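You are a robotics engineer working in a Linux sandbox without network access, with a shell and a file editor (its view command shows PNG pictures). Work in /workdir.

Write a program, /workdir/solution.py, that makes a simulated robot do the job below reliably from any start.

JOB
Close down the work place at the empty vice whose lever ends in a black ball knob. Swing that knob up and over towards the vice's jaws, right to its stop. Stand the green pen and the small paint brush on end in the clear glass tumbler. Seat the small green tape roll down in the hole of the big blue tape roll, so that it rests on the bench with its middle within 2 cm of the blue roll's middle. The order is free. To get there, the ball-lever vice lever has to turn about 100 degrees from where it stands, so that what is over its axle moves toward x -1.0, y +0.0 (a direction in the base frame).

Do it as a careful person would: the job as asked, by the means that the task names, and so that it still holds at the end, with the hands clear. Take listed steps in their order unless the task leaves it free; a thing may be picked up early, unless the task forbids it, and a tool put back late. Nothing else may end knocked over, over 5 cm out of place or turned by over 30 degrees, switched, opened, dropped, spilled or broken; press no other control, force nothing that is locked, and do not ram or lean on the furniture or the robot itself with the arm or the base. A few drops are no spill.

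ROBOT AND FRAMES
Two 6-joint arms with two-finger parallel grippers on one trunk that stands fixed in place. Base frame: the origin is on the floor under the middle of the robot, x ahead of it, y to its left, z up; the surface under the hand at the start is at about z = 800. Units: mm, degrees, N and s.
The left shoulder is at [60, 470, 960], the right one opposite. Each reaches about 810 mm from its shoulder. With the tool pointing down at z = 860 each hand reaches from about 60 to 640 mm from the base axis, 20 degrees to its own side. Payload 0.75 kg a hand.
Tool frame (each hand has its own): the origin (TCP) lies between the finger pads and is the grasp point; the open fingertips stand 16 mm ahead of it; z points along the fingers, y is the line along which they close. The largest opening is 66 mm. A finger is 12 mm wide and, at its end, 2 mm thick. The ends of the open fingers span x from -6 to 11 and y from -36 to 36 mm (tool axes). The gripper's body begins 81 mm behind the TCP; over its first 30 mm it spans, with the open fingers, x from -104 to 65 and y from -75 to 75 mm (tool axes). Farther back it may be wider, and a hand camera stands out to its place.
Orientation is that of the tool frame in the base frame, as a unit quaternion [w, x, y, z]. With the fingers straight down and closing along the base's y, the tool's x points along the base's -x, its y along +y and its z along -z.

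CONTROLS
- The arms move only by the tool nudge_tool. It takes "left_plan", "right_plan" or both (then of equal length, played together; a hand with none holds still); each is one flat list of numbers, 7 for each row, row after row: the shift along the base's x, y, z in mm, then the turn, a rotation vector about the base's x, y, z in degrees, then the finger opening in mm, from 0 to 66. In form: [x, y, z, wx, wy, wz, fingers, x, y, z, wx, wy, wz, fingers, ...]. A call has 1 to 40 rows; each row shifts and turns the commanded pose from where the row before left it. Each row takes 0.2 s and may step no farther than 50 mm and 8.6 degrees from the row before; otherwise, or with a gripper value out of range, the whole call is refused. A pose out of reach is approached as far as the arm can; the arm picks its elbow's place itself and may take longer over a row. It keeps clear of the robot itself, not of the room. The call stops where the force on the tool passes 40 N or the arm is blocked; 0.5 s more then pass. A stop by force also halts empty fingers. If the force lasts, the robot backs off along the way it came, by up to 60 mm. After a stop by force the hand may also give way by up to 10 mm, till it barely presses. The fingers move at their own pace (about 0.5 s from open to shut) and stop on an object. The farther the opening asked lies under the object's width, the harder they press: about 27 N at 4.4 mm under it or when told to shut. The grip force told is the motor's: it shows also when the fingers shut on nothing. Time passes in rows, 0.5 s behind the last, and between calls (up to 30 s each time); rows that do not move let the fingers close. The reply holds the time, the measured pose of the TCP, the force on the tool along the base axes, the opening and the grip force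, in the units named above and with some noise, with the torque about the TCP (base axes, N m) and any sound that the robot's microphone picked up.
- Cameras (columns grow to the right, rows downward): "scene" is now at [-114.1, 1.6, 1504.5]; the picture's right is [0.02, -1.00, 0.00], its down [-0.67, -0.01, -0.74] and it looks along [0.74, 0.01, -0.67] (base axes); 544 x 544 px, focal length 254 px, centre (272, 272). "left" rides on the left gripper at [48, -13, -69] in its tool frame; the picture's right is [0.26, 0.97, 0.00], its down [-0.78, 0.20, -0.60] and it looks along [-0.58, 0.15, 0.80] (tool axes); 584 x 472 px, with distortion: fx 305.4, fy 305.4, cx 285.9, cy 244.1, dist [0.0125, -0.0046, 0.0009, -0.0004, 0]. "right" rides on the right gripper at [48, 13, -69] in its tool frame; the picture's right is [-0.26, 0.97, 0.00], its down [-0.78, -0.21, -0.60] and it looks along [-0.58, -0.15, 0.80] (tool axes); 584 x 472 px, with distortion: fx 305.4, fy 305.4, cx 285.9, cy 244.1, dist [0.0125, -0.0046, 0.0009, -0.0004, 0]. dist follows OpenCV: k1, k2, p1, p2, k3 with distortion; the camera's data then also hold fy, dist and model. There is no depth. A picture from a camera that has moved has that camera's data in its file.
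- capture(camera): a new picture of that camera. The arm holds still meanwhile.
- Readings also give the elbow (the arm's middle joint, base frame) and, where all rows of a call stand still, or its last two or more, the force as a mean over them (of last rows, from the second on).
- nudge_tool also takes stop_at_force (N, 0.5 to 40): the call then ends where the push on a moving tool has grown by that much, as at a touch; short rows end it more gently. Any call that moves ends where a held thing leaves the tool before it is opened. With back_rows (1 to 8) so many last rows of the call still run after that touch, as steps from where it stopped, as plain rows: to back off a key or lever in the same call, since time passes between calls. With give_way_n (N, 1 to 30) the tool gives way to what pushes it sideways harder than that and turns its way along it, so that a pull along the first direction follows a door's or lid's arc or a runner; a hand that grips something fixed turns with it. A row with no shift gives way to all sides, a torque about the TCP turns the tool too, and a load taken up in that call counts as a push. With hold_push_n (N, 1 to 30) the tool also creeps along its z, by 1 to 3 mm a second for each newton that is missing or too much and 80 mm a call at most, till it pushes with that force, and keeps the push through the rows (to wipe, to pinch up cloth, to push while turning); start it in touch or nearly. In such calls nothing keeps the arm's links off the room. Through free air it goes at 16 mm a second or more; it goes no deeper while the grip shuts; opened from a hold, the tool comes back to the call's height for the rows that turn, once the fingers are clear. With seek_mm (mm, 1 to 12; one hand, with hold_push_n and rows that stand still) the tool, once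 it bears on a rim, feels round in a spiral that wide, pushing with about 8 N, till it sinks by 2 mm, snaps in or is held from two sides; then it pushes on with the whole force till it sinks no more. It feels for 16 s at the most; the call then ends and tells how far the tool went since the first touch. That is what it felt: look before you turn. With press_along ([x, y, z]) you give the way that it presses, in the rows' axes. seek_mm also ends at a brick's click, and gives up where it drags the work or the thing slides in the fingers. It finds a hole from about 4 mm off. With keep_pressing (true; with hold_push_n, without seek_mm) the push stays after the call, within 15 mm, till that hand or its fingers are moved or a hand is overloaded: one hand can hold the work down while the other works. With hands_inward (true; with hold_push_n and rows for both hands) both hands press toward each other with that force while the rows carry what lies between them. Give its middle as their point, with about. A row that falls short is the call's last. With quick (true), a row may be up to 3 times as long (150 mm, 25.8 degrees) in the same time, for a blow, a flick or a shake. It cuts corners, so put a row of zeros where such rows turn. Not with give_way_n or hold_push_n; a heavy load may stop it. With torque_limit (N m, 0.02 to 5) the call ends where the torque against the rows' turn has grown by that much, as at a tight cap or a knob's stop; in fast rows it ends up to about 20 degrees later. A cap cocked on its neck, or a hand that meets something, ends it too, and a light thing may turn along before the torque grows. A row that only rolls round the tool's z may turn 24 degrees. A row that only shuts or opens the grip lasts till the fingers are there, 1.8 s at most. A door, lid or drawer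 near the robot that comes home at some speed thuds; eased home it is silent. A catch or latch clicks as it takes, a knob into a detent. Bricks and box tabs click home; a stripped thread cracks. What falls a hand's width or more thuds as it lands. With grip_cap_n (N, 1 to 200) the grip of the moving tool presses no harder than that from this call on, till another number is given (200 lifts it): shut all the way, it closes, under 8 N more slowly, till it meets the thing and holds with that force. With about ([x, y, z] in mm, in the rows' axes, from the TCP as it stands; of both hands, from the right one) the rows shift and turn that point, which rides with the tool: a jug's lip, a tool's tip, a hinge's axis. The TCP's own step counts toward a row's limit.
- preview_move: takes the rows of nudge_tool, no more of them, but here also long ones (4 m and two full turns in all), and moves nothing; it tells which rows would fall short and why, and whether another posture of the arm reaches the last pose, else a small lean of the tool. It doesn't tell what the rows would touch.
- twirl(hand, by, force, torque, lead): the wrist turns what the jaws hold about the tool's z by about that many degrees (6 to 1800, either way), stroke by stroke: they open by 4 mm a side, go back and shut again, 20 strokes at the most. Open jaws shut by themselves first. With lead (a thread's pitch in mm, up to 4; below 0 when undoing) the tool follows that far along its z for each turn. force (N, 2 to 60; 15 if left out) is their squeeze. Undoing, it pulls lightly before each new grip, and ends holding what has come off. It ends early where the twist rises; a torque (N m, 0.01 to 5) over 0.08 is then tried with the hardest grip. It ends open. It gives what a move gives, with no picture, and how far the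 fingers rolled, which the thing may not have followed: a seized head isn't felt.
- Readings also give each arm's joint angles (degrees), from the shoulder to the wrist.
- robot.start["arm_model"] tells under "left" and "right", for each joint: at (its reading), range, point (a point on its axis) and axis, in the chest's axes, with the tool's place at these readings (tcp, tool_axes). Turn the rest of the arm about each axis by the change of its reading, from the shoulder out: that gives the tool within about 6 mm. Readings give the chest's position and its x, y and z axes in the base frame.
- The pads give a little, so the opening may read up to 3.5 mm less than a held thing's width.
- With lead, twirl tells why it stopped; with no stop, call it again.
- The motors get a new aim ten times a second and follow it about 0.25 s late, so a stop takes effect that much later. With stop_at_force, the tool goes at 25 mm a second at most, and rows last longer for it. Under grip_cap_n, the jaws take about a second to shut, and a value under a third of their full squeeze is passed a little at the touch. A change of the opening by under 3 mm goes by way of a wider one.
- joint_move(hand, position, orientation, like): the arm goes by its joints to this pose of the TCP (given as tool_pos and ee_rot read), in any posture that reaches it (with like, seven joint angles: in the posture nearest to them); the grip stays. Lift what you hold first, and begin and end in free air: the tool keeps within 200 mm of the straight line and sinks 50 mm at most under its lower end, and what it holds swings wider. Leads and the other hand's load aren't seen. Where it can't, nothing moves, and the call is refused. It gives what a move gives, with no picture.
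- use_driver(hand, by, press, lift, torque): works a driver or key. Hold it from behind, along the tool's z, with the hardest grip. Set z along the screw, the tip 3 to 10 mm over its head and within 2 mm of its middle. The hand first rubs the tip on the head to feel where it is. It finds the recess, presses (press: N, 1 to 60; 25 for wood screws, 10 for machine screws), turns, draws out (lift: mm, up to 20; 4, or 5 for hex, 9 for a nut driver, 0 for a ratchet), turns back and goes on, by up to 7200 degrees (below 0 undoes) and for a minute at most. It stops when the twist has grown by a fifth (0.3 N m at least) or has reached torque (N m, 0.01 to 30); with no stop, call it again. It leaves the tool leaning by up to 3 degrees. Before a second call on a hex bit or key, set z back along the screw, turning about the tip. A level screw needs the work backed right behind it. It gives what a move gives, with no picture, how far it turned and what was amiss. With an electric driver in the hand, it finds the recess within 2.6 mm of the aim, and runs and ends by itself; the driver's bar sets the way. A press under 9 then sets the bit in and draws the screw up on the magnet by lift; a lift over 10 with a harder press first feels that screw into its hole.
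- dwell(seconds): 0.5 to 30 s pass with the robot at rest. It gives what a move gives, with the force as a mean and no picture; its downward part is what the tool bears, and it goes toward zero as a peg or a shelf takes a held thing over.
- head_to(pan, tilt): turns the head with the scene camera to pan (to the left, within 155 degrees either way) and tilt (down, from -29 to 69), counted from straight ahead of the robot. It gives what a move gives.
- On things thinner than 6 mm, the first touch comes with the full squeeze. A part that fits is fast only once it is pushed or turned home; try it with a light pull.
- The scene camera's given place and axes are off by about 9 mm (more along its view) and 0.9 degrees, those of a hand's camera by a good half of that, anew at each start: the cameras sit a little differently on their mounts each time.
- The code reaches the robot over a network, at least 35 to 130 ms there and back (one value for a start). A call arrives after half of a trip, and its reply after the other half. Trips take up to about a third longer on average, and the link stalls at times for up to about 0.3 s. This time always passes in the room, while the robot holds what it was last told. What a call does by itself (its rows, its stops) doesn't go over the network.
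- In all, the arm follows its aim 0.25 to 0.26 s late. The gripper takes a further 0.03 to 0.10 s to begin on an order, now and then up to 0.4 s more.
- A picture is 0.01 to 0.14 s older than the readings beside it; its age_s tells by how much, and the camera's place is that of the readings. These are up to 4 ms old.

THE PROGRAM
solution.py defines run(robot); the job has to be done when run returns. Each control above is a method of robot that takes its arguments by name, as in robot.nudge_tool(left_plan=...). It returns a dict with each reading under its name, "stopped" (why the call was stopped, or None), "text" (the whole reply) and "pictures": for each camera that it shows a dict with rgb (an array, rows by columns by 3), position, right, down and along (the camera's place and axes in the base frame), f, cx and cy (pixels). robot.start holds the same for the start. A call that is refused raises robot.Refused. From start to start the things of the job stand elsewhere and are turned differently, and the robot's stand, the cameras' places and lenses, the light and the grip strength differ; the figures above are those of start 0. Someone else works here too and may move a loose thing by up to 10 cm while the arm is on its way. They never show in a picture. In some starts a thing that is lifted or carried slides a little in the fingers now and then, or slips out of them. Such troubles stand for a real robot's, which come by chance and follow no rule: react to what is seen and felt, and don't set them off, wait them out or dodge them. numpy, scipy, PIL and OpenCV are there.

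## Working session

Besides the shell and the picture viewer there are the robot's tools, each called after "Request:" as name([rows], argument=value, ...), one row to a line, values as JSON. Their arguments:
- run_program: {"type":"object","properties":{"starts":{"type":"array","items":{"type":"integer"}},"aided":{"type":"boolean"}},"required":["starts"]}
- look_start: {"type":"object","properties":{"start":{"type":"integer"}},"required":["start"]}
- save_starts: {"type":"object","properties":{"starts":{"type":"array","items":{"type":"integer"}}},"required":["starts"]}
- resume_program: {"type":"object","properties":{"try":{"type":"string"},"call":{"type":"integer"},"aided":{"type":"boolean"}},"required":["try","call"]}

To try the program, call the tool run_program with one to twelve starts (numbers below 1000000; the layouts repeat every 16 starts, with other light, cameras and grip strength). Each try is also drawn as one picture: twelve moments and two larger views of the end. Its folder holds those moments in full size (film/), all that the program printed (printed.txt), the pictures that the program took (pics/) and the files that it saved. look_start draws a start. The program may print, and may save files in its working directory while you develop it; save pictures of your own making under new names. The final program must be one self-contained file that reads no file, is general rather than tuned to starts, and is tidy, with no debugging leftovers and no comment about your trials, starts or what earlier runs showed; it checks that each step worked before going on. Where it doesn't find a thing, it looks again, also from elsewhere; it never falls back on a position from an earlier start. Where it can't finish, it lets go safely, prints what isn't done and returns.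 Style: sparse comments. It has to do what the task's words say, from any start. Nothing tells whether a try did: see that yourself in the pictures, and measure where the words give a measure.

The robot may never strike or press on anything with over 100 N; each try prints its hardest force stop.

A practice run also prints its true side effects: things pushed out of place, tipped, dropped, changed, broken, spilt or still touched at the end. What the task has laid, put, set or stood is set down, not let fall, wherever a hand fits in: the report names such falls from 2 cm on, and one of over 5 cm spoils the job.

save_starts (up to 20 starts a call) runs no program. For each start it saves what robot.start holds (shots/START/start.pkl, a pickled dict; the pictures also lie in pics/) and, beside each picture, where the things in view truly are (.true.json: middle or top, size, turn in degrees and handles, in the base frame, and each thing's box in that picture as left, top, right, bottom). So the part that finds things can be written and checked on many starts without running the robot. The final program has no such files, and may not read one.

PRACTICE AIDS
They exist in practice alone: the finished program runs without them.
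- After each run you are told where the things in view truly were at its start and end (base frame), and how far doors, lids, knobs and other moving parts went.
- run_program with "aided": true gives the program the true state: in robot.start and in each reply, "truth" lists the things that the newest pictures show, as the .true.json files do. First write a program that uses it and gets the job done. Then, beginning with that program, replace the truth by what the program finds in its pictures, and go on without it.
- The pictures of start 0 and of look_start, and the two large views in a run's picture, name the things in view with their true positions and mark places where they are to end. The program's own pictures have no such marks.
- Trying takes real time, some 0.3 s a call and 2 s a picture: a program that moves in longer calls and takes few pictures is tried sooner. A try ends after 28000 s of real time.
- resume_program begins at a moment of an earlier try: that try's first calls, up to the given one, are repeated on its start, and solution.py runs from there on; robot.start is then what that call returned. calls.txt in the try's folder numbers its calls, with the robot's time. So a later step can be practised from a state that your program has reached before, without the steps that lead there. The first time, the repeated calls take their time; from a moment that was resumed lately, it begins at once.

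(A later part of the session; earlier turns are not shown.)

```bash
cd /workdir && cat dev/p1.py dev/p2.py
```

```text
"""Closes down the work place: tape roll into tape roll, brush and pen into the tumbler, vice lever over."""
import cv2
import numpy as np
from scipy import ndimage, sparse
from scipy.optimize import least_squares
from scipy.sparse.linalg import spsolve
from scipy.spatial import KDTree
from scipy.spatial.transform import Rotation

BENCH = 800.0
UP = np.array([0.0, 0.0, 1.0])
DOWN = np.diag([-1.0, 1.0, -1.0])
OPEN = 66.0
TIP = 16.0
JOINTS = [0, 1, 3, 4, 5, 6]
DEPTH = 81.0  # of the tumbler, from its rim to its floor
LEVER, LEVER_OPEN, LEVER_SWING = 197.0, 35.3, 100.0  # axle to knob; its angle over the bench


class Trouble(Exception):
    """A step did not go as planned."""


# ---------------------------------------------------------------- geometry

def turn(vector):
    vector = np.asarray(vector, float)
    return Rotation.from_rotvec(np.radians(vector).reshape(-1, 3)).as_matrix().reshape(vector.shape + (3,))


def turn_of(matrix):
    return np.degrees(Rotation.from_matrix(matrix).as_rotvec())


def unit(v):
    v = np.asarray(v, float)
    return v / np.linalg.norm(v, axis=-1, keepdims=True)


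def norm(v):
    return np.linalg.norm(v, axis=-1)


def heading(yaw):
    a = np.radians(yaw)
    return np.stack([np.cos(a), np.sin(a), np.zeros_like(a)], -1)


def bearing(v):
    return np.degrees(np.arctan2(v[..., 1], v[..., 0]))


def attitude(yaw, pitch=0.0):
    """Fingers down, the camera looking towards yaw, then swung up that way by pitch."""
    yaw, pitch = np.broadcast_arrays(np.asarray(yaw, float), np.asarray(pitch, float))
    return turn(yaw[..., None] * UP) @ turn(pitch[..., None] * [0, -1, 0]) @ DOWN


def apply(R, v):
    return np.einsum('...ij,...j->...i', R, v)


def cross_matrix(v):
    return np.cross(np.eye(3), np.asarray(v)[..., None, :])


def grid(*axes):
    return [a.ravel() for a in np.meshgrid(*axes, indexing='ij')]


class Chain:
    """Kinematics of one arm; all methods take batches."""

    def __init__(self, model, chest):
        self.axes = unit(np.array(model['axis'])[JOINTS])
        self.points = np.array(model['point'])[JOINTS] + chest
        self.tcp, self.tool = np.array(model['tcp']) + chest, np.array(model['tool_axes']).T
        self.tcp, self.tool, self.axes, self.points = self.frames(-np.array(model['at'])[JOINTS])
        self.low, self.high = np.array(model['range'])[JOINTS].T

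    def frames(self, q):
        R, t, axes, points = np.eye(3), np.zeros(np.shape(q)[:-1] + (3,)), [], []
        for j, (axis, point) in enumerate(zip(self.axes, self.points)):
            step = turn(q[..., j, None] * axis)
            t = t + apply(R, point - step @ point)
            R = R @ step
            axes.append(R @ axis)
            points.append(R @ point + t)
        return R @ self.tcp + t, R @ self.tool, np.stack(axes, -2), np.stack(points, -2)

    def pose(self, q):
        return self.frames(q)[:2]

    def solve(self, p, R):
        """Joint angles with the elbow up and the wrist bent down; NaN where out of reach."""
        shoulder, elbow, wrist = self.points[[1, 2, 4]]
        upper, fore = elbow - shoulder, wrist - elbow
        a, b = norm(upper), norm(fore)
        d = p - R @ (self.tool.T @ (self.tcp - wrist)) - shoulder
        reach = (norm(d) ** 2 - a * a - b * b) / (2 * a * b)
        bend = np.arccos(np.clip(reach, -1, 1))
        rise = np.arctan2(d[..., 2], norm(d[..., :2])) + np.arctan2(b * np.sin(bend), a + b * np.cos(bend))
        q = np.zeros(d.shape[:-1] + (6,))
        q[..., 0] = bearing(d) * self.axes[0, 2]
        q[..., 1] = np.degrees(np.arctan2(upper[2], upper[0]) - rise)
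        q[..., 2] = np.degrees(np.arctan2(fore[2], fore[0]) - rise + bend) - q[..., 1]
        basis = np.c_[self.axes[3], self.axes[4], np.cross(self.axes[3], self.axes[4])]
        M = basis.T @ self.tool @ np.swapaxes(self.pose(q)[1], -1, -2) @ R @ self.tool.T @ basis
        q[..., 3] = np.degrees(np.arctan2(M[..., 1, 0], -M[..., 2, 0]))
        q[..., 4] = np.degrees(np.arccos(np.clip(M[..., 0, 0], -1, 1)))
        q[..., 5] = np.degrees(np.arctan2(M[..., 0, 1], M[..., 0, 2])) * np.sign(self.axes[3] @ self.axes[5])
        return np.where(np.abs(reach)[..., None] < 1, q, np.nan)


# ---------------------------------------------------------------- pictures

FINGER = np.array([[x, y, z] for xs, ys, z in [((-6, 6), (0, 2), TIP), ((-25, 26), (0, 27), -40), ((-30, 20), (0, 27), -55)]
                   for x in xs for y in ys], float)


class View:
    """A picture with the pose of its camera: origin C and axes R (right, down, along)."""

    def __init__(self, picture, arm=None, distance=300):
        self.rgb = np.asarray(picture['rgb'], np.float32)
        self.f, self.centre = float(picture['f']), np.array([picture['cx'], picture['cy']], np.float32)
        self.dist = np.array(picture.get('dist', np.zeros(5)), float)
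        self.C = np.array(picture['position'], float)
        self.R = Rotation.from_matrix(np.c_[picture['right'], picture['down'], picture['along']]).as_matrix()
        self.told = self.C, self.R
        self.arm = arm
        self.free = np.ones(self.rgb.shape[:2], bool)
        r, g, b = np.moveaxis(cv2.GaussianBlur(self.rgb, (0, 0), 0.6), 2, 0)
        blue = (b - r) / (b + r + 25)
        top = np.percentile(blue, 90)
        self.blue = blue - np.clip(top - 0.37, -0.03, 0.1)
        light = (r + g + b) / 3
        gain = 110 / np.clip(np.median(light[blue > top - 0.1]), 70, 150)
        warm = -self.blue * (b + r + 25) * gain
        self.looks = dict(green=np.clip((g - np.maximum(r, b)) * gain / 30, 0, 1), tan=np.clip(warm / 40 + 0.25, 0, 1),
                          solid=np.minimum(warm / 35, 0), dark=np.clip(1.7 - light * gain / 50, 0, 1),
                          mat=cv2.erode(((self.blue > 0.18) & (g > r + 0.2 * (b - r)) & (g < b)).astype(np.float32), None))
        if distance < 250:
            self.looks = {look: cv2.GaussianBlur(image, (0, 0), 300 / distance - 0.6) for look, image in self.looks.items()}
        if arm:
            tool = self.R @ arm.mount[1].T
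            self.q = arm.chain.solve(self.C - tool @ arm.mount[0], tool)
        self.place(np.zeros(6))

    def place(self, slack):
        C, R = self.arm.camera(self.q) if self.arm else self.told
        self.C, self.R, self.slack = C + slack[:3], turn(slack[3:]) @ R, slack

    def pixels(self, local):
        depth = np.maximum(local[..., 2], 1e-3)
        x, y = np.clip(local[..., 0] / depth, -9, 9), np.clip(local[..., 1] / depth, -9, 9)
        k1, k2, p1, p2, _ = self.dist.tolist()
        r = np.minimum(x * x + y * y, 3)
        scale = 1 + k1 * r + k2 * r * r
        return self.centre + self.f * np.stack([x * scale + 2 * p1 * x * y + p2 * (r + 2 * x * x),
                                                y * scale + 2 * p2 * x * y + p1 * (r + 2 * y * y)], -1)

    def project(self, points):
        return self.pixels((points - self.C).astype(np.float32) @ self.R.astype(np.float32))

    def flat(self, pixels):
        scaled = ((np.asarray(pixels, float) - self.centre) / self.f).reshape(-1, 1, 2)
        return cv2.undistortPoints(scaled, np.eye(3), self.dist).reshape(-1, 2)

    def rays(self, pixels):
        flat = self.flat(pixels)
        return unit(np.c_[flat, np.ones(len(flat))] @ self.R.T)

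    def onto(self, pixels, z):
        rays = self.rays(pixels)
        return self.C + rays * ((z - self.C[2]) / np.minimum(rays[:, 2], -1e-3))[:, None]

    def at(self, look, points):
        """How much the points have that look; NaN outside the picture and behind the fingers."""
        return lookup(np.where(self.free, self.looks[look], np.float32('nan')), self.project(points))


def lookup(image, pixels):
    flat = pixels.reshape(-1, 2).astype(np.float32)
    padded = np.zeros((len(flat) // 1024 + 1, 1024, 2), np.float32)
    padded.reshape(-1, 2)[:len(flat)] = flat
    values = cv2.remap(image, padded, None, cv2.INTER_LINEAR, borderValue=np.nan)
    return values.ravel()[:len(flat)].reshape(pixels.shape[:-1])


def finger_corners(views):
    """Pixels of the two fingertips' near corners, from pictures that differ only in the background."""
    finger = np.percentile([v.blue for v in views], 75, axis=0)
    limit = np.percentile(finger, 80) * 0.55
    labels, _ = ndimage.label(ndimage.binary_opening(finger < limit, iterations=1))
    corners = []
    for inward in (1, -1):
        rim = labels[200:, :3] if inward > 0 else labels[200:, -3:]
        rows, columns = np.nonzero(labels == np.bincount(rim[rim > 0]).argmax())
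        own = inward * (columns - labels.shape[1] / 2) < 0
        rows, columns = rows[own], columns[own]
        best = np.argsort(rows - 0.7 * inward * columns)[:2]
        corners.append([columns[best].mean() + 0.5 * inward, rows[best].mean() - 1])
    return np.array(corners)


def match_features(views):
    sift = cv2.SIFT_create(contrastThreshold=0.012, enable_precise_upscale=True)
    spots, marks = [], []
    for v in views:
        grey = cv2.cvtColor(v.rgb.astype(np.uint8), cv2.COLOR_RGB2GRAY)
        keys, d = sift.detectAndCompute(grey, ndimage.binary_erosion(v.free, iterations=4).astype(np.uint8))
        spots.append(v.flat([k.pt for k in keys]))
        marks.append(np.sqrt(d / d.sum(1, keepdims=True)))
    first = np.cumsum([0] + [len(s) for s in spots])
    links = []
    for i, j in zip(*np.triu_indices(len(views), 1)):
        alike = marks[i] @ marks[j].T
        best = alike.argmax(1)
        second, top = 1 - np.partition(alike, -2, axis=1)[:, -2:].T
        good = np.nonzero((alike.argmax(0)[best] == np.arange(len(best))) & (top < 0.6 * second))[0]
        links.append(np.c_[first[i] + good, first[j] + best[good]])
    return np.repeat(np.arange(len(views)), np.diff(first)), np.vstack(spots), np.vstack(links)


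def meet(origins, rays, tolerance):
    """The point nearest to most of the rays, and by what angle each misses it."""
    across = np.eye(3) - rays[:, :, None] * rays[:, None, :]
    weight = np.ones(len(rays))
    for _ in range(5):
        M = across * weight[:, None, None]
        point = np.linalg.solve(M.sum(0) + 1e-9 * np.eye(3), apply(M, origins).sum(0))
        miss = norm(unit(point - origins) - rays)
        weight = 1 / (1 + (2 * miss / tolerance) ** 2)
    return point, miss


def landmarks(views, owner, spots, links, tolerance):
    """Points seen in three or more views: their places, and (spot, point) for each sighting."""
    C, R = np.array([v.C for v in views])[owner], np.array([v.R for v in views])[owner]
    rays = unit(apply(R, np.c_[spots, np.ones(len(spots))]))
    a, b = links.T
    links = links[np.abs((unit(np.cross(rays[a], C[b] - C[a])) * rays[b]).sum(1)) < tolerance]
    graph = sparse.coo_matrix((np.ones(len(links)), links.T), shape=(len(spots),) * 2)
    group = sparse.csgraph.connected_components(graph, directed=False)[1]
    points, sightings = [], []
    for g in np.nonzero(np.bincount(group) >= 3)[0]:
        members = np.nonzero(group == g)[0]
        point, miss = meet(C[members], rays[members], tolerance)
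        members = members[miss < tolerance]
        if len(set(owner[members])) >= 3 and np.ptp(rays[members], axis=0).max() > 0.15 \
                and abs(point[2] - BENCH - 110) < 160 and norm(point - C[members]).min() > 80:
            sightings += [(m, len(points)) for m in members]
            points.append(point)
    if len(points) < 40:
        raise Trouble('too few landmarks to calibrate the arms')
    return np.array(points), np.array(sightings)


def calibrate(views, arms, features, tolerances, anchors=()):
    """Bundle adjustment of each arm's joint offsets, footing and camera mount.

    Anchors are landmarks of known height: (place, [(view, spot), ...])."""
    owner, spots, links = features
    count, size = len(views), len(ERROR_SPREAD)
    spread = np.concatenate([np.tile(ERROR_SPREAD, len(arms))] + [np.repeat((0.4, 0.1) if v.arm else (12, 1), 3) for v in views])
    state = np.concatenate([arm.error for arm in arms] + [v.slack for v in views])
    own_part = size * len(arms)

    def settle():
        """Poses the views from the state; returns how their poses change with it."""
        chain = np.c_[np.zeros((6 * count, own_part)), np.eye(6 * count)]
        for k, arm in enumerate(arms):
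            arm.error = state[size * k:size * (k + 1)]
            index = [i for i, v in enumerate(views) if v.arm is arm]
            for i, slope in zip(index, arm.camera_slopes(np.array([views[i].q for i in index]))):
                chain[6 * i:6 * i + 6, size * k:size * (k + 1)] = slope
        for v, slack in zip(views, state[own_part:].reshape(-1, 6)):
            v.place(slack)
        return sparse.csr_matrix(chain)

    settle()
    for tolerance in tolerances:
        points, sightings = landmarks(views, owner, spots, links, tolerance)
        cam, spot, which = owner[sightings[:, 0]], spots[sightings[:, 0]], sightings[:, 1]
        plain = len(points)
        for place, seen in anchors:
            cam, spot = np.r_[cam, [i for i, _ in seen]], np.vstack([spot, [s for _, s in seen]])
            which, points = np.r_[which, [len(points)] * len(seen)], np.vstack([points, place])
        given, anchored = points, np.outer(np.arange(len(points)) >= plain, UP)
        columns = np.c_[6 * cam[:, None] + np.arange(6), 6 * count + 3 * which[:, None] + np.arange(3)]
        for _ in range(6):
            chain = settle()
            C, R = np.array([v.C for v in views])[cam], np.array([v.R for v in views])[cam]
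            local = apply(np.swapaxes(R, 1, 2), points[which] - C)
            flat = local[:, :2] / local[:, 2:]
            miss = flat - spot
            weight = np.where(which < plain, 500, 1200) / np.sqrt(1 + (norm(miss) * 4 / tolerance) ** 2)
            D = np.concatenate([np.tile(np.eye(2), (len(flat), 1, 1)), -flat[:, :, None]], 2)
            by_point = D @ np.swapaxes(R, 1, 2) * (weight / local[:, 2])[:, None, None]
            J = np.concatenate([-by_point, np.radians(by_point @ cross_matrix(points[which] - C)), by_point], 2)
            A = sparse.csr_matrix((J.ravel(), (np.repeat(np.arange(2 * len(J)), 9), np.repeat(columns, 2, 0).ravel())))
            A = A @ sparse.block_diag([chain, sparse.identity(points.size)])
            H, pull = np.diag(spread ** -2.0), state / spread ** 2
            for k, arm in enumerate(arms):
                part = slice(size * k + 12, size * (k + 1))
                misfit = arm.corner_misfit(state[part])
                slope = np.array([arm.corner_misfit(state[part] + 0.01 * e) - misfit for e in np.eye(6)]) / 0.01
                H[part, part] += slope @ slope.T
                pull[part] += slope @ misfit
            hold = (1e-4 + anchored * 3 / (1 + (points - given) ** 2 / 4)).ravel()
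            H = A.T @ A + sparse.block_diag([H, sparse.diags(hold)])
            step = spsolve(H.tocsc(), A.T @ (miss * weight[:, None]).ravel() + np.r_[pull, hold * (points - given).ravel()])
            state, points = state - step[:len(state)], points - step[len(state):].reshape(-1, 3)
    settle()
```

```bash
cd /workdir && cat dev/p2b.py
```

```text
# ---------------------------------------------------------------- finding things

def ring(look, on, off, other=None, count=20):
    return [(look, *[r * heading(a) for r in (on, off, other or off)]) for a in np.arange(count) * 360 / count]


def flanks(look, outline):
    return [(look, [u, side * (w - 2), 0], *[[u, side * (w + 2), 0]] * 2) for u, w in outline for side in (-1, 1)]


def bone(first, last, aside, radius):
    return [[u, aside, 0, radius] for u in np.linspace(first, last, int((last - first) / 12) + 2)]


def across(look, on, off, sides):
    return [(look, [on, w, 0], *[[off, w, 0]] * 2) for w in sides]


class Shape:
    """A template, in whose cells one point has a look that two others lack, and a rough solid."""

    def __init__(self, name, height, enough, cells, wall=None, spheres=(), core=None, holds=(), width=0):
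        self.name, self.z, self.enough, self.size = name, BENCH + height, enough, len(cells)
        self.cells = {look: np.array([c[1:] for c in cells if c[0] == look], float) for look in sorted({c[0] for c in cells})}
        self.points = np.array([c[2] for c in cells], float)
        self.wall, self.core, self.holds, self.width = wall, core, holds, width
        self.spheres = np.array(spheres, float)

    def facing(self, view, p, R):
        """Round things show the same outline from all sides."""
        along = unit(p - view.C)
        axis = np.broadcast_to(R[..., 0], along.shape) if self is PEN else unit(np.cross(view.R[:, 1], along))
        side = unit(np.cross(along, axis))
        return np.stack([axis, side, np.cross(axis, side)], -1)

    def evidence(self, view, p, R):
        """Summed contrast and number of cells in sight, for a batch of poses."""
        if self in (PEN, BALL) and isinstance(view, View):
            R = self.facing(view, p, R)
        total = seen = 0
        for look, cells in self.cells.items():
            points = p[:, None] + cells.reshape(-1, 3) @ np.swapaxes(R, -1, -2)
            on, a, b = np.moveaxis(view.at(look, points).reshape(len(p), -1, 3), 2, 0)
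            contrast = np.clip(on - np.maximum(a, b), -0.3, 1)
            total, seen = total + np.nansum(contrast, 1), seen + np.isfinite(contrast).sum(1)
        return total, seen

    def in_sight(self, view, p, R):
        return self.evidence(view, p[None], R)[1][0] / self.size

    def score(self, views, p, R):
        total, seen = 0, 0.2 * self.size
        for v in views:
            found, counted = self.evidence(v, p, R)
            weight = np.minimum(300 / norm(v.C - p), 1.5) ** 2
            total, seen = total + weight * found, seen + weight * counted
        return total / seen


# Long things lie along their own x; holds are (where the lower end is, where to grip).
GREEN_ROLL = Shape('green roll', 19, 0.5, ring('green', 22.3, 18.3) + ring('green', 28, 12, count=10), wall=(23.8, 7.2),
                   spheres=[[*22 * heading(a)[:2], -9.5, 10.5] for a in range(0, 360, 20)], width=14.4)
BLUE_ROLL = Shape('blue roll', 25, 0.4, ring('tan', 39.3, 43, 47, 36) + ring('solid', 39.3, 47, 10, 10), wall=(47, 9))
TUMBLER = Shape('tumbler', 92, 0.2, ring('solid', 38, 34.5, 41.5, 48), wall=(38, 1.5))
PEN = Shape('pen', 4.5, 0.45, flanks('green', [(u, 4) for u in range(-55, 56, 10)])
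            + across('green', 60.5, 65, (-2, 0, 2)) + across('green', -60.5, -65, (-2, 0, 2))
            + [('solid', [u, 0, 0], [u, 4, 0], [u, -4, 0]) for u in (67, 70)],
            spheres=bone(-59, 69, 0, 4.5), core='green', holds=[(73, -50), (-63, 52)], width=8)
BRUSH = Shape('brush', 7, 0.45, flanks('tan', [(-42, 10), (-30, 11.3), (-17, 10), (-8, 8.5), (0, 7.5), (15, 10), (22, 13), (30, 15.7)])
              + flanks('solid', [(48, 17), (72, 17.5), (95, 18)]) + across('tan', -49.5, -54.5, (-1, 1))
              + across('tan', 35, 39.5, (-8, 8)) + across('dark', 67, 61, (-8, 8)) + across('solid', 99.5, 104.5, (-8, 8)),
              spheres=bone(-43, 20, 0, 10) + bone(26, 96, -11, 7) + bone(32, 96, 0, 7) + bone(26, 96, 11, 7),
              core='tan', holds=[(102, -27)], width=22)
BALL = Shape('ball knob', 203, 0.33, ring('dark', 14, 19, 23, 16), spheres=[[0, 0, 0, 17]], width=33)


class Thing:
    def __init__(self, shape, p, R=np.eye(3), score=1.0):
        self.shape, self.p, self.R, self.score = shape, p, R, score

    @property
    def sure(self):
        return self.score >= self.shape.enough

    def spheres(self):
        return np.c_[self.p + self.shape.spheres[:, :3] @ self.R.T, self.shape.spheres[:, 3]]

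    def distance(self, points):
        if self.shape.wall:
            (radius, half), d = self.shape.wall, points - self.p
            return np.hypot(np.maximum(np.abs(norm(d[..., :2]) - radius) - half, 0), np.maximum(d[..., 2], 0))
        spheres = self.spheres()
        distance, nearest = KDTree(spheres[:, :3]).query(points, distance_upper_bound=90)
        return np.minimum(distance, 90) - np.r_[spheres[:, 3], 0][nearest]


class Mosaic:
    """The pictures blended on a level plane."""
    STEP = 1.5

    def __init__(self, views, looks, z, low, high):
        self.low = np.array(low, float)
        x, y = np.meshgrid(*[np.arange(a, b, self.STEP) for a, b in zip(low, high)])
        self.points = np.stack([x, y, np.full_like(x, z)], -1)
        sums, weights = {look: 0 for look in looks}, 1e-6
        for v in views:
            pixels, weight = v.project(self.points), (300 / norm(self.points - v.C)) ** 3
            weight = weight * (lookup(v.free.astype(np.float32), pixels) > 0.99)
            weights = weights + weight
            for look in looks:
                sums[look] = sums[look] + weight * np.nan_to_num(lookup(v.looks[look], pixels))
        self.looks = {look: np.where(weights > 1e-5, sums[look] / weights, np.nan).astype(np.float32) for look in looks}

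    def at(self, look, points):
        return lookup(self.looks[look], (points[..., :2] - self.low) / self.STEP)


def climb(score, middle, spread, rounds=10, count=160):
    """Cross-entropy search for the best parameters near middle."""
    draws = np.random.default_rng(0)
    middle, cover = np.array(middle, float), np.diag(np.square(spread, dtype=float))
    for _ in range(rounds):
        tries = draws.multivariate_normal(middle, cover, count)
        best = tries[np.argsort(-score(tries))[:count // 8]]
        cover = 0.7 * (best - middle).T @ (best - middle) / len(best) + 0.15 * cover
        middle = best.mean(0)
    return middle, score(middle[None])[0]


def refine(thing, views, spread=(2.5, 2.5, 4)):
    shape = thing.shape
    views = [v for v in views if shape.in_sight(v, thing.p, thing.R) > 0.2]
    if not views:
        return Thing(shape, thing.p, thing.R, 0)
    best, score = climb(lambda t: shape.score(views, t[:, :3], turn(t[:, 3:] * UP) @ thing.R), np.r_[thing.p, 0],
                        [*spread, spread[0] if shape.core else 1e-3])
    R = turn(best[3] * UP) @ thing.R
    if shape is PEN and shape.score(views, best[None, :3], R * [-1, -1, 1])[0] > score:
        R = R * [-1, -1, 1]
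    return Thing(shape, best[:3], R, score)


def anchor(thing, views):
    """The thing as a landmark of known height."""
    shown = [(i, v) for i, v in enumerate(views) if v.arm and thing.shape.in_sight(v, thing.p, thing.R) > 0.95]
    fits = [(i, v, refine(thing, [v], (1.5, 1.5, 1e-3))) for i, v in shown]
    return np.r_[thing.p[:2], thing.shape.z], [(i, v.flat(v.project(fit.p))[0]) for i, v, fit in fits if fit.sure]


def search(shape, views, low, high, z=None):
    """The best match of a shape, as it lies or stands on the bench, between two corners."""
    z, yaws = z or shape.z, [0]
    if shape is BALL:
        x, y = grid(*[np.arange(a, b, 5.0) for a, b in zip(low, high)])
        places = np.c_[x, y, np.full_like(x, z)]
        scores = shape.score(views, places, np.eye(3))[None]
    else:
        plan = Mosaic(views, shape.cells, z, np.array(low) - 60, np.array(high) + 60)
        places = plan.points[40:-40, 40:-40].reshape(-1, 3)
        if shape.core:
            likely = np.argsort(-np.nan_to_num(plan.at(shape.core, places)))[:len(places) // 25]
            places, yaws = places[np.sort(likely)[::2]], np.arange(0, 360, 4)
        parts = np.array_split(places, len(places) // 20000 + 1)
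        scores = np.array([np.concatenate([shape.evidence(plan, part, turn(yaw * UP))[0] for part in parts]) for yaw in yaws])
    best, found = scores.max(0), []
    for _ in range(4):
        k = best.argmax()
        found.append(refine(Thing(shape, places[k], turn(yaws[scores[:, k].argmax()] * UP)), views))
        best[norm(places - places[k]) < 25] = -np.inf
    return max(found, key=lambda thing: thing.score)


def standing(t, tumbler, end):
    """Poses from rows of: the foot (from the middle of the tumbler's floor), where the rim is crossed, and the roll."""
    foot = tumbler.p + t[:, :3] - DEPTH * UP
    down = unit(foot - tumbler.p - t[:, 3:5] @ np.eye(2, 3))
    side = unit(np.cross(heading(t[:, 5]), down))
    R = np.stack([down, side, np.cross(down, side)], -1) * [np.sign(end), np.sign(end), 1]
    return foot - abs(end) * down, R


def search_tumbler(shape, views, tumbler):
    """The best match of a long thing standing in the tumbler."""
    draws, found = np.random.default_rng(0), []
    for end, _ in shape.holds:
        def score(t):
            outside = np.maximum(norm(t[:, :2]) - 33, 0) + np.maximum(norm(t[:, 3:5]) - 35, 0) + np.maximum(np.abs(t[:, 2] - 5) - 12, 0)
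            return shape.score(views, *standing(t, tumbler, end)) - 0.03 * outside

        lean = draws.uniform(0, 360, 6000)
        tries = np.c_[draws.uniform(-28, 28, (6000, 2)), np.zeros(6000), draws.uniform(22, 34, (6000, 1)) * heading(lean)[:, :2],
                      lean + draws.normal(0, 15, 6000)]
        for start in tries[np.argsort(-score(tries))[:4]]:
            best, value = climb(score, start, [4, 4, 4, 3, 3, 15], rounds=14)
            p, R = standing(best[None], tumbler, end)
            found.append(Thing(shape, p[0], R[0], value))
    return max(found, key=lambda thing: thing.score)


# ---------------------------------------------------------------- obstacles

def lever_line(angle):
    a = np.radians(angle)
    return np.stack([np.cos(a), np.zeros_like(a), np.sin(a)], -1)


class Room:
    """The things of the job, the vice, and the heights of all else: what hides the blue mat from every side."""
    STEP, LOW, SIZE = 6.0, np.array([90.0, -840.0, BENCH]), (140, 281, 70)
    VICE = [(-352, -148, 15, 49), (-150, 45, 25, 30)]  # boxes about the axle: from x, to x, half width, top

    def __init__(self, views, things):
        self.things = things
        x, y, z = [self.LOW[k] + self.STEP * np.arange(n) for k, n in enumerate(self.SIZE)]
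        points = np.stack(np.meshgrid(x, y, z[2:42:2], indexing='ij'), -1)
        votes = sum(np.nan_to_num(v.at('mat', points)) * (1 if v.arm else 1.5) for v in views)
        clear = votes > np.minimum(1.4, 0.5 * votes.max(2, keepdims=True) + 0.2)
        height = np.where(clear.any(2), clear.argmax(2), 20) * 12.0
        height[:np.argmax((height == 0).mean(1) > 0.4) + 2] = 0
        for shape, thing in things.items():
            ground = points[:, :, 0] * [1, 1, 0] + thing.p * UP
            if shape is not BALL:
                height[norm(ground - thing.p) < sum(shape.wall) + 16 if shape.wall else thing.distance(ground) < 16] = 0
        self.height = ndimage.grey_closing(ndimage.grey_opening(height, size=2), size=7)
        self.axle = things[BALL].p - LEVER * lever_line(LEVER_OPEN) if BALL in things else None
        for near, far, half, top in self.VICE if BALL in things else ():
            d = points[:, :, 0] - self.axle
            box = (d[..., 0] > near) & (d[..., 0] < far) & (np.abs(d[..., 1]) < half)
            self.height[box] = self.axle[2] + top - BENCH - 6
        solid = (self.height[..., None] > 0) & (z - BENCH <= self.height[..., None] + 9)
        self.field = ndimage.distance_transform_edt(~solid) * self.STEP

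    def distance(self, points, skip=()):
        index = np.moveaxis((points - self.LOW) / self.STEP, -1, 0)
        gap = ndimage.map_coordinates(self.field, index, order=1, mode='nearest')
        for shape, thing in self.things.items():
            if shape not in skip:
                gap = np.minimum(gap, thing.distance(points))
        if BALL in self.things and BALL not in skip:
            gap = np.minimum(gap, rod_distance(points, self.axle, self.things[BALL].p))
        return gap


def rod_distance(points, a, b):
    share = np.clip(((points - a) * (b - a)).sum(-1) / ((b - a) ** 2).sum(-1), 0, 1)
    return norm(points - a - share[..., None] * (b - a)) - 6
```

```bash
cd /workdir && cat dev/p3.py dev/p4.py
```

```text
# ---------------------------------------------------------------- arms

# Joint offsets, shift and tilt of the arm's foot, shift and tilt of its camera.
ERROR_SPREAD = np.array([1.5, 1, 1, 3, 3, 3, 3, 3, 3, 0.15, 0.15, 0.15, 6, 6, 6, 0.5, 0.5, 0.5])

# The gripper as spheres (x, y, z, radius) in the tool frame; the finger's y counts from its pad.
BODY = np.array([[x, y, -94, 13] for x in (-12, 12) for y in np.linspace(-62, 62, 7)]
                + [[x, 0, -104, 25] for x in (-82, -60, -38)] + [[47, y, -88, 20] for y in (-13, 13)]
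                + [[35, 0, -115, 25], [0, 0, -125, 40], [0, 0, -160, 36], [0, 0, -200, 42]], float)
CLAW = np.array([[x * min(5 + 0.31 * d, 24), y * min(2 + 0.39 * d, 26), TIP - d, 0]
                 for d in (0, 10, 22, 36, 50, 62, 78) for x, y in ((-1, 0), (1, 0), (-1, 1), (0, 1), (1, 1))])


def hand_spheres(opening):
    claw = CLAW + [0, opening / 2, 0, 0]
    return np.vstack([BODY, claw, claw * [1, -1, 1, 1]])


def between(stations, count):
    return np.vstack([np.linspace(a, b, count, endpoint=False) for a, b in zip(stations, stations[1:])] + [stations[-1]])


class Arm:
    """One arm. Joint angles are as the motors read them; poses are the true ones."""

    def __init__(self, robot, side):
        self.robot, self.side = robot, side
        self.sign = 1 if side == 'left' else -1
        self.reply = robot.start
        self.chain = Chain(robot.start['arm_model'][side], np.array(robot.start['chest position']))
        self.error = np.zeros(len(ERROR_SPREAD))
        self.eye = View(robot.start['pictures'][side])
        p, R = self.chain.pose(self.q)
        self.mount = R.T @ (self.eye.C - p), R.T @ self.eye.R
        self.aim, self.grip, self.load, self.corners = None, OPEN, None, None
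        self.drag = np.zeros((2, 6))

    @property
    def q(self):
        w, x, y, z = self.reply[self.side + '_ee_rot']
        return self.chain.solve(np.array(self.reply[self.side + '_tool_pos']), Rotation.from_quat([x, y, z, w]).as_matrix())

    @property
    def opening(self):
        return self.reply[self.side + '_opening']

    def pose(self, q=None, error=None):
        error = self.error if error is None else error
        p, R = self.chain.pose((self.q if q is None else q) + error[:6])
        foot, tilt = self.chain.points[1], turn(error[9:12])
        return (p - foot) @ tilt.T + foot + error[6:9], tilt @ R

    def solve(self, p, R):
        foot, tilt = self.chain.points[1], turn(self.error[9:12])
        return self.chain.solve((p - foot - self.error[6:9]) @ tilt + foot, tilt.T @ R) - self.error[:6]

    def strain(self, q):
        """Grows near joint limits, a straight elbow and a straight wrist; infinite beyond them."""
        low, high = np.maximum(self.chain.low, [-180, -180, 22, -150, 7, -180]), np.minimum(self.chain.high, [180, 180, 180, 150, 180, 180])
        room = np.nan_to_num(np.minimum(q - low, high - q), nan=-1)
        soft = (np.maximum(1 - room / [10, 10, 25, 60, 25, 12], 0) ** 2).sum(-1)
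        return np.where(room.min(-1) > 2, 3 * soft, np.inf)

    # The hand camera.

    def lens(self, error=None):
        error = self.error[12:] if error is None else error
        return self.mount[0] + error[:3], turn(error[3:]) @ self.mount[1]

    def camera(self, q, error=None):
        error = self.error if error is None else error
        (p, R), (offset, axes) = self.pose(q, error), self.lens(error[12:])
        return p + R @ offset, R @ axes

    def camera_slopes(self, q):
        C, R = self.camera(q)
        changed = [self.camera(q, self.error + 0.01 * e) for e in np.eye(len(self.error))]
        return np.stack([np.c_[c - C, turn_of(r @ np.swapaxes(R, 1, 2))] for c, r in changed], -1) / 0.01

    def sight_fingers(self, views):
        """Places the camera on the gripper by where it sees the open fingertips."""
        self.corners = self.eye.flat(finger_corners(views))
        self.error[12:15] = least_squares(lambda shift: self.corner_misfit(np.r_[shift, 0, 0, 0]), np.zeros(3)).x
        for v in views:
            v.free = self.open_view(OPEN)

    def corner_misfit(self, error):
        offset, axes = self.lens(error)
        local = (np.array([[5, -OPEN / 2, TIP], [5, OPEN / 2, TIP]]) - offset) @ axes
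        return 300 * (local[:, :2] / local[:, 2:] - self.corners).ravel()

    def open_view(self, opening, load=None):
        """The part of the camera's picture that the fingers and their load leave free."""
        hidden = np.zeros(self.eye.rgb.shape[:2], np.uint8)
        offset, axes = self.lens()
        for side in (-1, 1):
            local = ((FINGER + [0, opening / 2, 0]) * [1, side, 1] - offset) @ axes
            outline = cv2.convexHull(self.eye.pixels(local).astype(np.int32))
            cv2.fillConvexPoly(hidden, outline, 1)
            cv2.polylines(hidden, [outline], True, 1, 7)
        for *centre, radius in load.spheres() if load else ():
            local = (centre + (radius + 2) * np.vstack([heading(np.arange(0, 360, 30)), UP, -UP]) - offset) @ axes
            if local[:, 2].min() > 15:
                cv2.fillConvexPoly(hidden, cv2.convexHull(self.eye.pixels(local).astype(np.int32)), 1)
        return hidden == 0

    def look(self, distance=300, past=None):
        """A picture of what lies at about that distance, beyond the load if one is given."""
        view = View(self.robot.capture(camera=self.side)['pictures'][self.side], self, distance)
        view.free = self.open_view(self.opening, past)
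        return view

    # Motion.

    def lead(self, q, way):
        """How far the command must lie beyond q to carry the arm's weight and, moving that way, overcome its friction."""
        p, R, axes, points = self.chain.frames(q)
        torque = np.zeros(q.shape)
        for centre, mass, count in ((points[..., 2, :], 0.8, 2), (points[..., 4, :], 0.6, 3), (p - 110 * R[..., 2], 0.75, 6)):
            torque[..., :count] += (axes * np.cross(centre[..., None, :] - points, -0.0098 * mass * UP)).sum(-1)[..., :count]
        sag = torque * [0, 0.175, 0, 0.6, 0, 0] + [0, 0.09, 0.32, 0, 0, 0]
        friction = np.abs(torque) * [0, 0.075, 0, 0, 0, 0] + [0.15, 0.52, 0.4, 0.12, 0.2, 0.22]
        return way * friction - sag + (self.drag[0] * (1 - way) + self.drag[1] * (1 + way)) / 2

    def jump(self, q):
        """A joint move, after which the commanded pose is known."""
        aim = q + self.lead(q, 0)
        p, R = self.chain.pose(aim)
        x, y, z, w = Rotation.from_matrix(R).as_quat()
        self.reply = self.robot.joint_move(hand=self.side, position=p.tolist(), orientation=[w, x, y, z], like=np.insert(aim, 2, 0).tolist())
        self.aim = aim

    def steps(self, path):
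        p, R = self.chain.pose(path)
        return np.c_[np.diff(p, axis=0), turn_of(R[1:] @ np.swapaxes(R[:-1], 1, 2))]

    def send(self, aims, **options):
        if self.aim is None:
            self.jump(self.q)
        path = np.vstack([self.aim, aims])
        rows = self.steps(path)
        parts = np.maximum(norm(rows[:, :3]) / 44, norm(rows[:, 3:]) / 7.8).astype(int) + 1
        path = np.vstack([between(pair, n)[:-1] for pair, n in zip(zip(path, path[1:]), parts)] + [path[-1]])
        rows = np.c_[self.steps(path), np.full(len(path) - 1, self.grip)]
        for chunk in np.array_split(rows, (len(rows) + 39) // 40):
            self.reply = self.robot.nudge_tool(**{self.side + '_plan': chunk.ravel().tolist()}, **options)
            if self.reply['stopped']:
                self.aim = None
                raise Trouble(f"the {self.side} arm stopped: {self.reply['stopped']}")
        self.aim = path[-1]

    def follow(self, path, pace=32.0, learn=True):
        """Leads the joints through the path, at most pace millimetres a row."""
        path = between(np.vstack([self.q, path]), 8)
        if not np.isfinite(path).all():
            raise Trouble('the way is out of reach')
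        rows = self.steps(path)
        length = np.r_[0, np.cumsum(np.maximum(norm(rows[:, :3]), 4.6 * norm(rows[:, 3:])) + 1e-9)]
        share = np.cumsum(np.r_[0, 0.5, np.ones(int(length[-1] / pace)), 0.5, 0.15])
        path = np.stack([np.interp(share / share[-1] * length[-1], length, joint) for joint in path.T], 1)
        way = np.clip(np.diff(path, axis=0) / np.diff(share)[:, None] / 0.04, -1, 1)
        aims = path[1:] + self.lead(path[1:], way)
        self.send(np.vstack([aims, aims[-1]]))
        for side in (0, 1) if learn else ():
            moved = way[-1] * (2 * side - 1) > 0.9
            self.drag[side] = np.clip(self.drag[side] + 0.7 * moved * (path[-1] - self.q), -0.7, 0.7)

    def straight(self, p, R=None):
        start, axes = self.pose()
        share = np.linspace(0, 1, 9)[1:, None]
        return self.solve(start + share * (p - start), turn(share * turn_of((axes if R is None else R) @ axes.T)) @ axes)

    def settle(self, p, R, tolerance=1.0, tries=4):
        """Corrects until the tool is at the pose; returns how far off it stays."""
        for _ in range(tries):
            if norm(self.pose()[0] - p) < tolerance:
                break
            self.follow(self.solve(p, R))
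        return norm(self.pose()[0] - p)

    def glide(self, p, R=None, pace=14.0, learn=True):
        self.follow(self.straight(p, R), pace, learn)

    def squeeze(self, grip, **options):
        """Moves the fingers while the joints rest."""
        self.grip = float(np.clip(grip, 0, OPEN))
        self.send(np.tile(self.q + self.lead(self.q, 0), (6, 1)), **options)

    def carried(self):
        p, R = self.pose()
        return Thing(self.load.shape, p + R @ self.load.p, R @ self.load.R)


# ---------------------------------------------------------------- planning

class Planner:
    """Weighs postures against the arm's limits and the obstacles."""

    def __init__(self, room):
        self.room = room

    def gap(self, arm, q, opening, skip=(), load=None):
        """Least clearance of the hand, forearm and load. That of fingers and load counts for more."""
        p, R = arm.pose(q)
        spheres = np.vstack([hand_spheres(opening), load.spheres()]) if load else hand_spheres(opening)
        elbow, wrist = np.moveaxis(arm.chain.frames(q + arm.error[:6])[3][..., [2, 4], :], -2, 0)
        forearm = np.stack([wrist + share * (elbow - wrist) for share in (0.2, 0.4, 0.6)], -2)
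        points = np.concatenate([forearm, p[..., None, :] + spheres[:, :3] @ np.swapaxes(R, -1, -2)], -2)
        radii, bulky = np.r_[36, 36, 36, spheres[:, 3]], np.arange(len(spheres) + 3) < len(BODY) + 3
        gap = np.minimum(self.room.distance(points, skip), np.where(bulky, points[..., 2] - BENCH, np.inf)) - radii
        return (gap * np.where(bulky, 1, 2.5)).min(-1)

    def cost(self, arm, q, opening, skip=(), load=None):
        cost = arm.strain(q)
        ok = np.isfinite(cost)
        if ok.any():
            gap = self.gap(arm, q[ok], opening, skip, load)
            cost[ok] += np.where(gap > 2, 8 * np.maximum(1 - gap / 32, 0) ** 2, np.inf)
        return cost

    def route(self, arm, goal):
        """Joint stations to the goal, lifting the arm at the shoulder where that gives more room."""
        lift, options = np.eye(6)[1], []
        for first, last in zip(*grid(*[[0, 6, 14, 26]] * 2)):
            stations = np.array([arm.q, arm.q - first * lift, goal - last * lift, goal])
            path = np.vstack([between(stations[:2], 3)[1:], between(stations[1:3], 24), between(stations[2:], 3)[:-1]])
            if stations[:, 1].min() > arm.chain.low[1] + 2:
                gap = self.gap(arm, path, max(arm.opening, arm.grip), load=arm.load)
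                over = arm.pose(path)[0][:, 2].min() - min(arm.pose(stations[[0, 3]])[0][:, 2])
                options.append(((np.maximum(1 - gap / 45, 0) ** 3).sum() + 0.012 * (first + last) - 0.02 * min(over, 0), gap.min(), stations))
        _, gap, stations = min(options, key=lambda option: option[0])
        if gap < min(0, self.gap(arm, arm.q, arm.opening, load=arm.load) - 1):
            raise Trouble('no free way for the arm')
        return stations[1:]

    def viewpoints(self, arm, thing, count, near=None, distance=180):
        """Postures like near from which the hand camera has the thing in clear sight, from different sides."""
        near = arm.q if near is None else near
        usual, (offset, axes) = arm.pose(near)[1], arm.lens()
        choices = np.concatenate([attitude(*grid(np.arange(-180, 180, 20), np.arange(-30, 81, 15))), [usual]])
        k, ahead, aside, reach = grid(np.arange(len(choices)), [-0.15, -0.35], np.linspace(-0.6, 0.6, 5), [distance, distance + 50])
        R = choices[k]
        sight = apply(R, unit(np.c_[ahead, aside - offset[1] / distance, np.ones(len(k))]))
        C = thing.p + thing.R @ thing.shape.points.mean(0) - reach[:, None] * sight
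        q = arm.solve(C - apply(R, offset), R)
        marks = thing.p + thing.shape.points @ thing.R.T
        free = arm.open_view(arm.opening if arm.load else arm.grip, arm.load)
        seen = np.nan_to_num(lookup(free.astype(np.float32), arm.eye.pixels((marks - C[:, None]) @ (R @ axes)))).mean(1)
        slant = 0 if thing.shape is BALL else np.maximum(np.degrees(np.arccos(-sight[:, 2])) - 25, 0) / 10
        cost = 8 * (1 - seen) + slant + (reach - distance) / 80 + norm(turn_of(R @ usual.T)) / 25 + np.abs(q - near).max(1) / 60
        cost = np.where(np.isfinite(arm.strain(q)), cost, np.inf)
        best = np.argsort(cost)[:600]
        q, C, R, sight, cost = q[best], C[best], R[best], sight[best], cost[best]
        rays = marks[::4, None] + np.linspace(0.08, 0.7, 12)[:, None] * (C[:, None, None] - marks[::4, None])
        cost += 8 * (self.room.distance(rays, [thing.shape]).min(2) < 4).mean(1)
        cost += self.cost(arm, q, max(arm.opening, arm.grip), load=arm.load)
        lowest = hand_spheres(OPEN) if not arm.load else np.vstack([hand_spheres(OPEN), arm.load.spheres()])
        cost[(C[:, 2:] + R[:, 2] @ (lowest[:, :3] - offset).T).min(1) < BENCH + 35] = np.inf
        chosen = []
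        while len(chosen) < count and np.isfinite(cost).any():
            k = cost.argmin()
            chosen.append(q[k])
            cost = cost + 12 * np.maximum(1 - norm(sight - sight[k]) / 0.4, 0)
        if not chosen:
            raise Trouble(f'no place to see the {thing.shape.name} from')
        return chosen

    def grasps(self, thing):
        """Candidate tool poses on a thing that lies on the bench, with the thing's lower end in its own frame."""
        shape = thing.shape
        floor = thing.p[2] - shape.z + BENCH
        if shape is GREEN_ROLL:
            side, flip, tilt = grid(np.arange(0, 360, 20), [-90, 90], [-15, 0, 15])
            spot, R, tips = thing.p + shape.wall[0] * heading(side), attitude(side + flip, tilt), floor + 9.5
            feet = np.zeros(len(side))
        else:
            k, tilt, twist = grid(np.arange(len(shape.holds)), [-33, -24, -15, -5], [0, -7, 7])
            feet, grips = np.array(shape.holds, float)[k].T
            spot, tips = thing.p + grips[:, None] * thing.R[:, 0], floor + 1.0
            R = attitude(bearing(thing.R[:, 0]) + np.where(feet > 0, 180, 0) + twist, tilt)
            spot[:, 2] = thing.p[2]
        p = spot - 11 * R[..., 2]
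        p[:, 2] = tips - TIP * R[:, 2, 2] + 5 * np.abs(R[:, 2, 0])
        return p, R, feet

    def rests(self, load, foot, goal):
        """Candidate tool poses in which the load rests in the goal thing, and how far from ideal each is."""
        if load.shape is GREEN_ROLL:
            R = turn(np.arange(0, 360, 15)[:, None] * UP) @ load.R.T
            outward = unit(apply(R, -load.p) * [1, 1, 0])
            p = goal.p + (GREEN_ROLL.z - BLUE_ROLL.z) * UP - 3.5 * outward - apply(R, load.p)
            return p, R, np.zeros(len(p))
        if load.shape is BRUSH:
            lean = np.arange(0.0, 360, 15)
            feet, rolls = 4 * heading(lean), [0, 180]
        else:
            lean, along, aside = grid(np.arange(0.0, 360, 15), np.arange(-4, 23, 5), np.arange(-16, 17, 8))
            feet, rolls = along[:, None] * heading(lean) + aside[:, None] * heading(lean + 90), np.arange(0, 360, 20)
        t = np.c_[feet[:, :2], np.full(len(lean), 2), RIM_CROSSING[load.shape] * heading(lean)[:, :2], lean]
        cost = (np.maximum(norm(feet) - 14, 0) / 8) ** 2 + np.abs(norm(t[:, :2] - t[:, 3:5]) - 18) / 20
        other = self.room.things.get(PEN if load.shape is BRUSH else BRUSH)
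        if other and norm(other.p - goal.p) < 60:
            p, R = standing(t, goal, foot)
            points = p[:, None, None] + (load.shape.spheres[:, :3] @ np.swapaxes(R, 1, 2))[:, None] + np.arange(0, 110, 10)[:, None, None] * UP
            gap = (other.distance(points) - load.shape.spheres[:, 3]).min((1, 2))
            cost = cost + 5 * np.maximum(1 - gap / 10, 0) ** 2
        best = []
        for direction in np.unique(lean):
            own = np.nonzero(lean == direction)[0]
            best.append(own[cost[own].argmin()])
        k, roll = grid(best, rolls)
        p, R = standing(t[k] + roll[:, None] * np.eye(6)[5], goal, foot)
        R = R @ load.R.T
        return p - apply(R, load.p), R, cost[k] + 3 * np.maximum(R[:, 2, 2] + 0.7, 0)

    def placing(self, arm, load, foot, goal):
        """The best pose in which to let go of the load: (cost, position, axes)."""
        p, R, cost = self.rests(load, foot, goal)
        width, rise = load.shape.width, RISE[goal.shape]
        stages = [(0.3 * rise * UP, width), (0.6 * rise * UP, width), (rise * UP, width)]
        if goal.shape is TUMBLER:
            stages.append((-55 * R[..., 2], width + 14))
        skip = [load.shape, BLUE_ROLL] if goal.shape is BLUE_ROLL else [load.shape]
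        cost = cost + self.cost(arm, arm.solve(p, R), width + 14, skip)
        for shift, opening in stages:
            ok = np.isfinite(cost)
            if ok.any():
                cost[ok] += 0.4 * self.cost(arm, arm.solve((p + shift)[ok], R[ok]), opening, skip)
        k = cost.argmin()
        return cost[k], p[k], R[k]

    def picking(self, arms, thing, goal):
        """The best way to take the thing so that it can be put in the goal: (arm, position, axes, lower end)."""
        p, R, feet = self.grasps(thing)
        options = []
        for arm in arms:
            opening = thing.shape.width + SPREAD[thing.shape]
            cost = self.cost(arm, arm.solve(p, R), opening, [thing.shape])
            cost = cost + 0.5 * self.cost(arm, arm.solve(p + HOVER * UP, R), opening, [thing.shape])
            cost = cost + 0.3 * arm.strain(arm.solve(p + 2.5 * HOVER * UP, R)).clip(0, 10)
            skew = np.abs(R[..., 1] @ thing.R[:, 0]) * 12 if thing.shape.holds else np.abs(R[:, 2, 0]) * 3
            cost = cost + skew + 0.3 * (feet < 0)
            for k in np.argsort(cost)[:8]:
                if np.isfinite(cost[k]):
                    total = cost[k] + self.placing(arm, in_hand(thing, p[k], R[k]), feet[k], goal)[0]
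                    options.append((total, arm, p[k], R[k], feet[k]))
        best = min(options, key=lambda option: option[0], default=[np.inf])
        if not np.isfinite(best[0]):
            raise Trouble(f'no way to reach the {thing.shape.name}')
        return best[1:]

    def swing(self, arm, start):
        """The best hold on the knob: (cost, tool axes as a function of the lever's angle)."""
        skew, first, last = grid(np.arange(-50, 51, 10), np.arange(50, 111, 6), np.arange(110, 191, 10))

        def axes(angle, k=slice(None)):
            rod = lever_line(angle)
            ahead, side = lever_line(angle + 90), np.array([0.0, 1.0, 0.0])
            b = np.radians(skew[k])[..., None]
            a = np.radians(first[k] + (last[k] - first[k]) * (angle - LEVER_OPEN) / LEVER_SWING)[..., None]
            y = np.cos(b) * side + np.sin(b) * ahead
            z = np.cos(a) * rod + np.sin(a) * np.cross(y, rod)
            return np.stack([np.cross(y, z), y, z], -1)

        cost = np.zeros(len(skew))
        angles = np.linspace(start, LEVER_OPEN + LEVER_SWING + 6, 7)
        for angle, back in [(start, 50), *[(angle, 0) for angle in angles], (angles[-1], 60)]:
            R, knob = axes(angle), self.room.axle + LEVER * lever_line(angle)
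            p = knob - (KNOB_DEPTH + back) * R[..., 2]
            body = p[:, None] + BODY[:, :3] @ np.swapaxes(R, 1, 2)
            gap = (rod_distance(body, self.room.axle, knob) - BODY[:, 3]).min(1)
            cost = cost + self.cost(arm, arm.solve(p, R), OPEN, [BALL]) + np.where(gap > 3, 8 * np.maximum(1 - gap / 25, 0) ** 2, np.inf)
        cost = cost + np.abs(skew) / 40 + np.abs(last - first) / 80
        best = cost.argmin()
        return cost[best], lambda angle: axes(angle, best)


HOVER = 40.0
KNOB_DEPTH = 0.0
SPREAD = {GREEN_ROLL: 15, PEN: 24, BRUSH: 22}
RISE = {BLUE_ROLL: 45, TUMBLER: 110}
RIM_CROSSING = {BRUSH: 22, PEN: 26}


def in_hand(thing, p, R):
    """The thing in the frame of a tool that closes on it at this pose."""
    where, axes = R.T @ (thing.p - p), R.T @ thing.R
    if thing.shape.holds:
        grip = where - (where @ axes[:, 0]) * axes[:, 0]
        long = unit(axes[:, 0] * [1, 0, 1])
        where = grip * [1, 0, 1] + (where @ axes[:, 0]) * long
        side = np.array([0, np.sign(axes[1, 1]), 0])
        axes = np.c_[long, side, np.cross(long, side)]
    else:
        where[1] = np.sign(where[1]) * np.sqrt(max(thing.shape.wall[0] ** 2 - where[0] ** 2, 0))
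    return Thing(thing.shape, where, axes)
```

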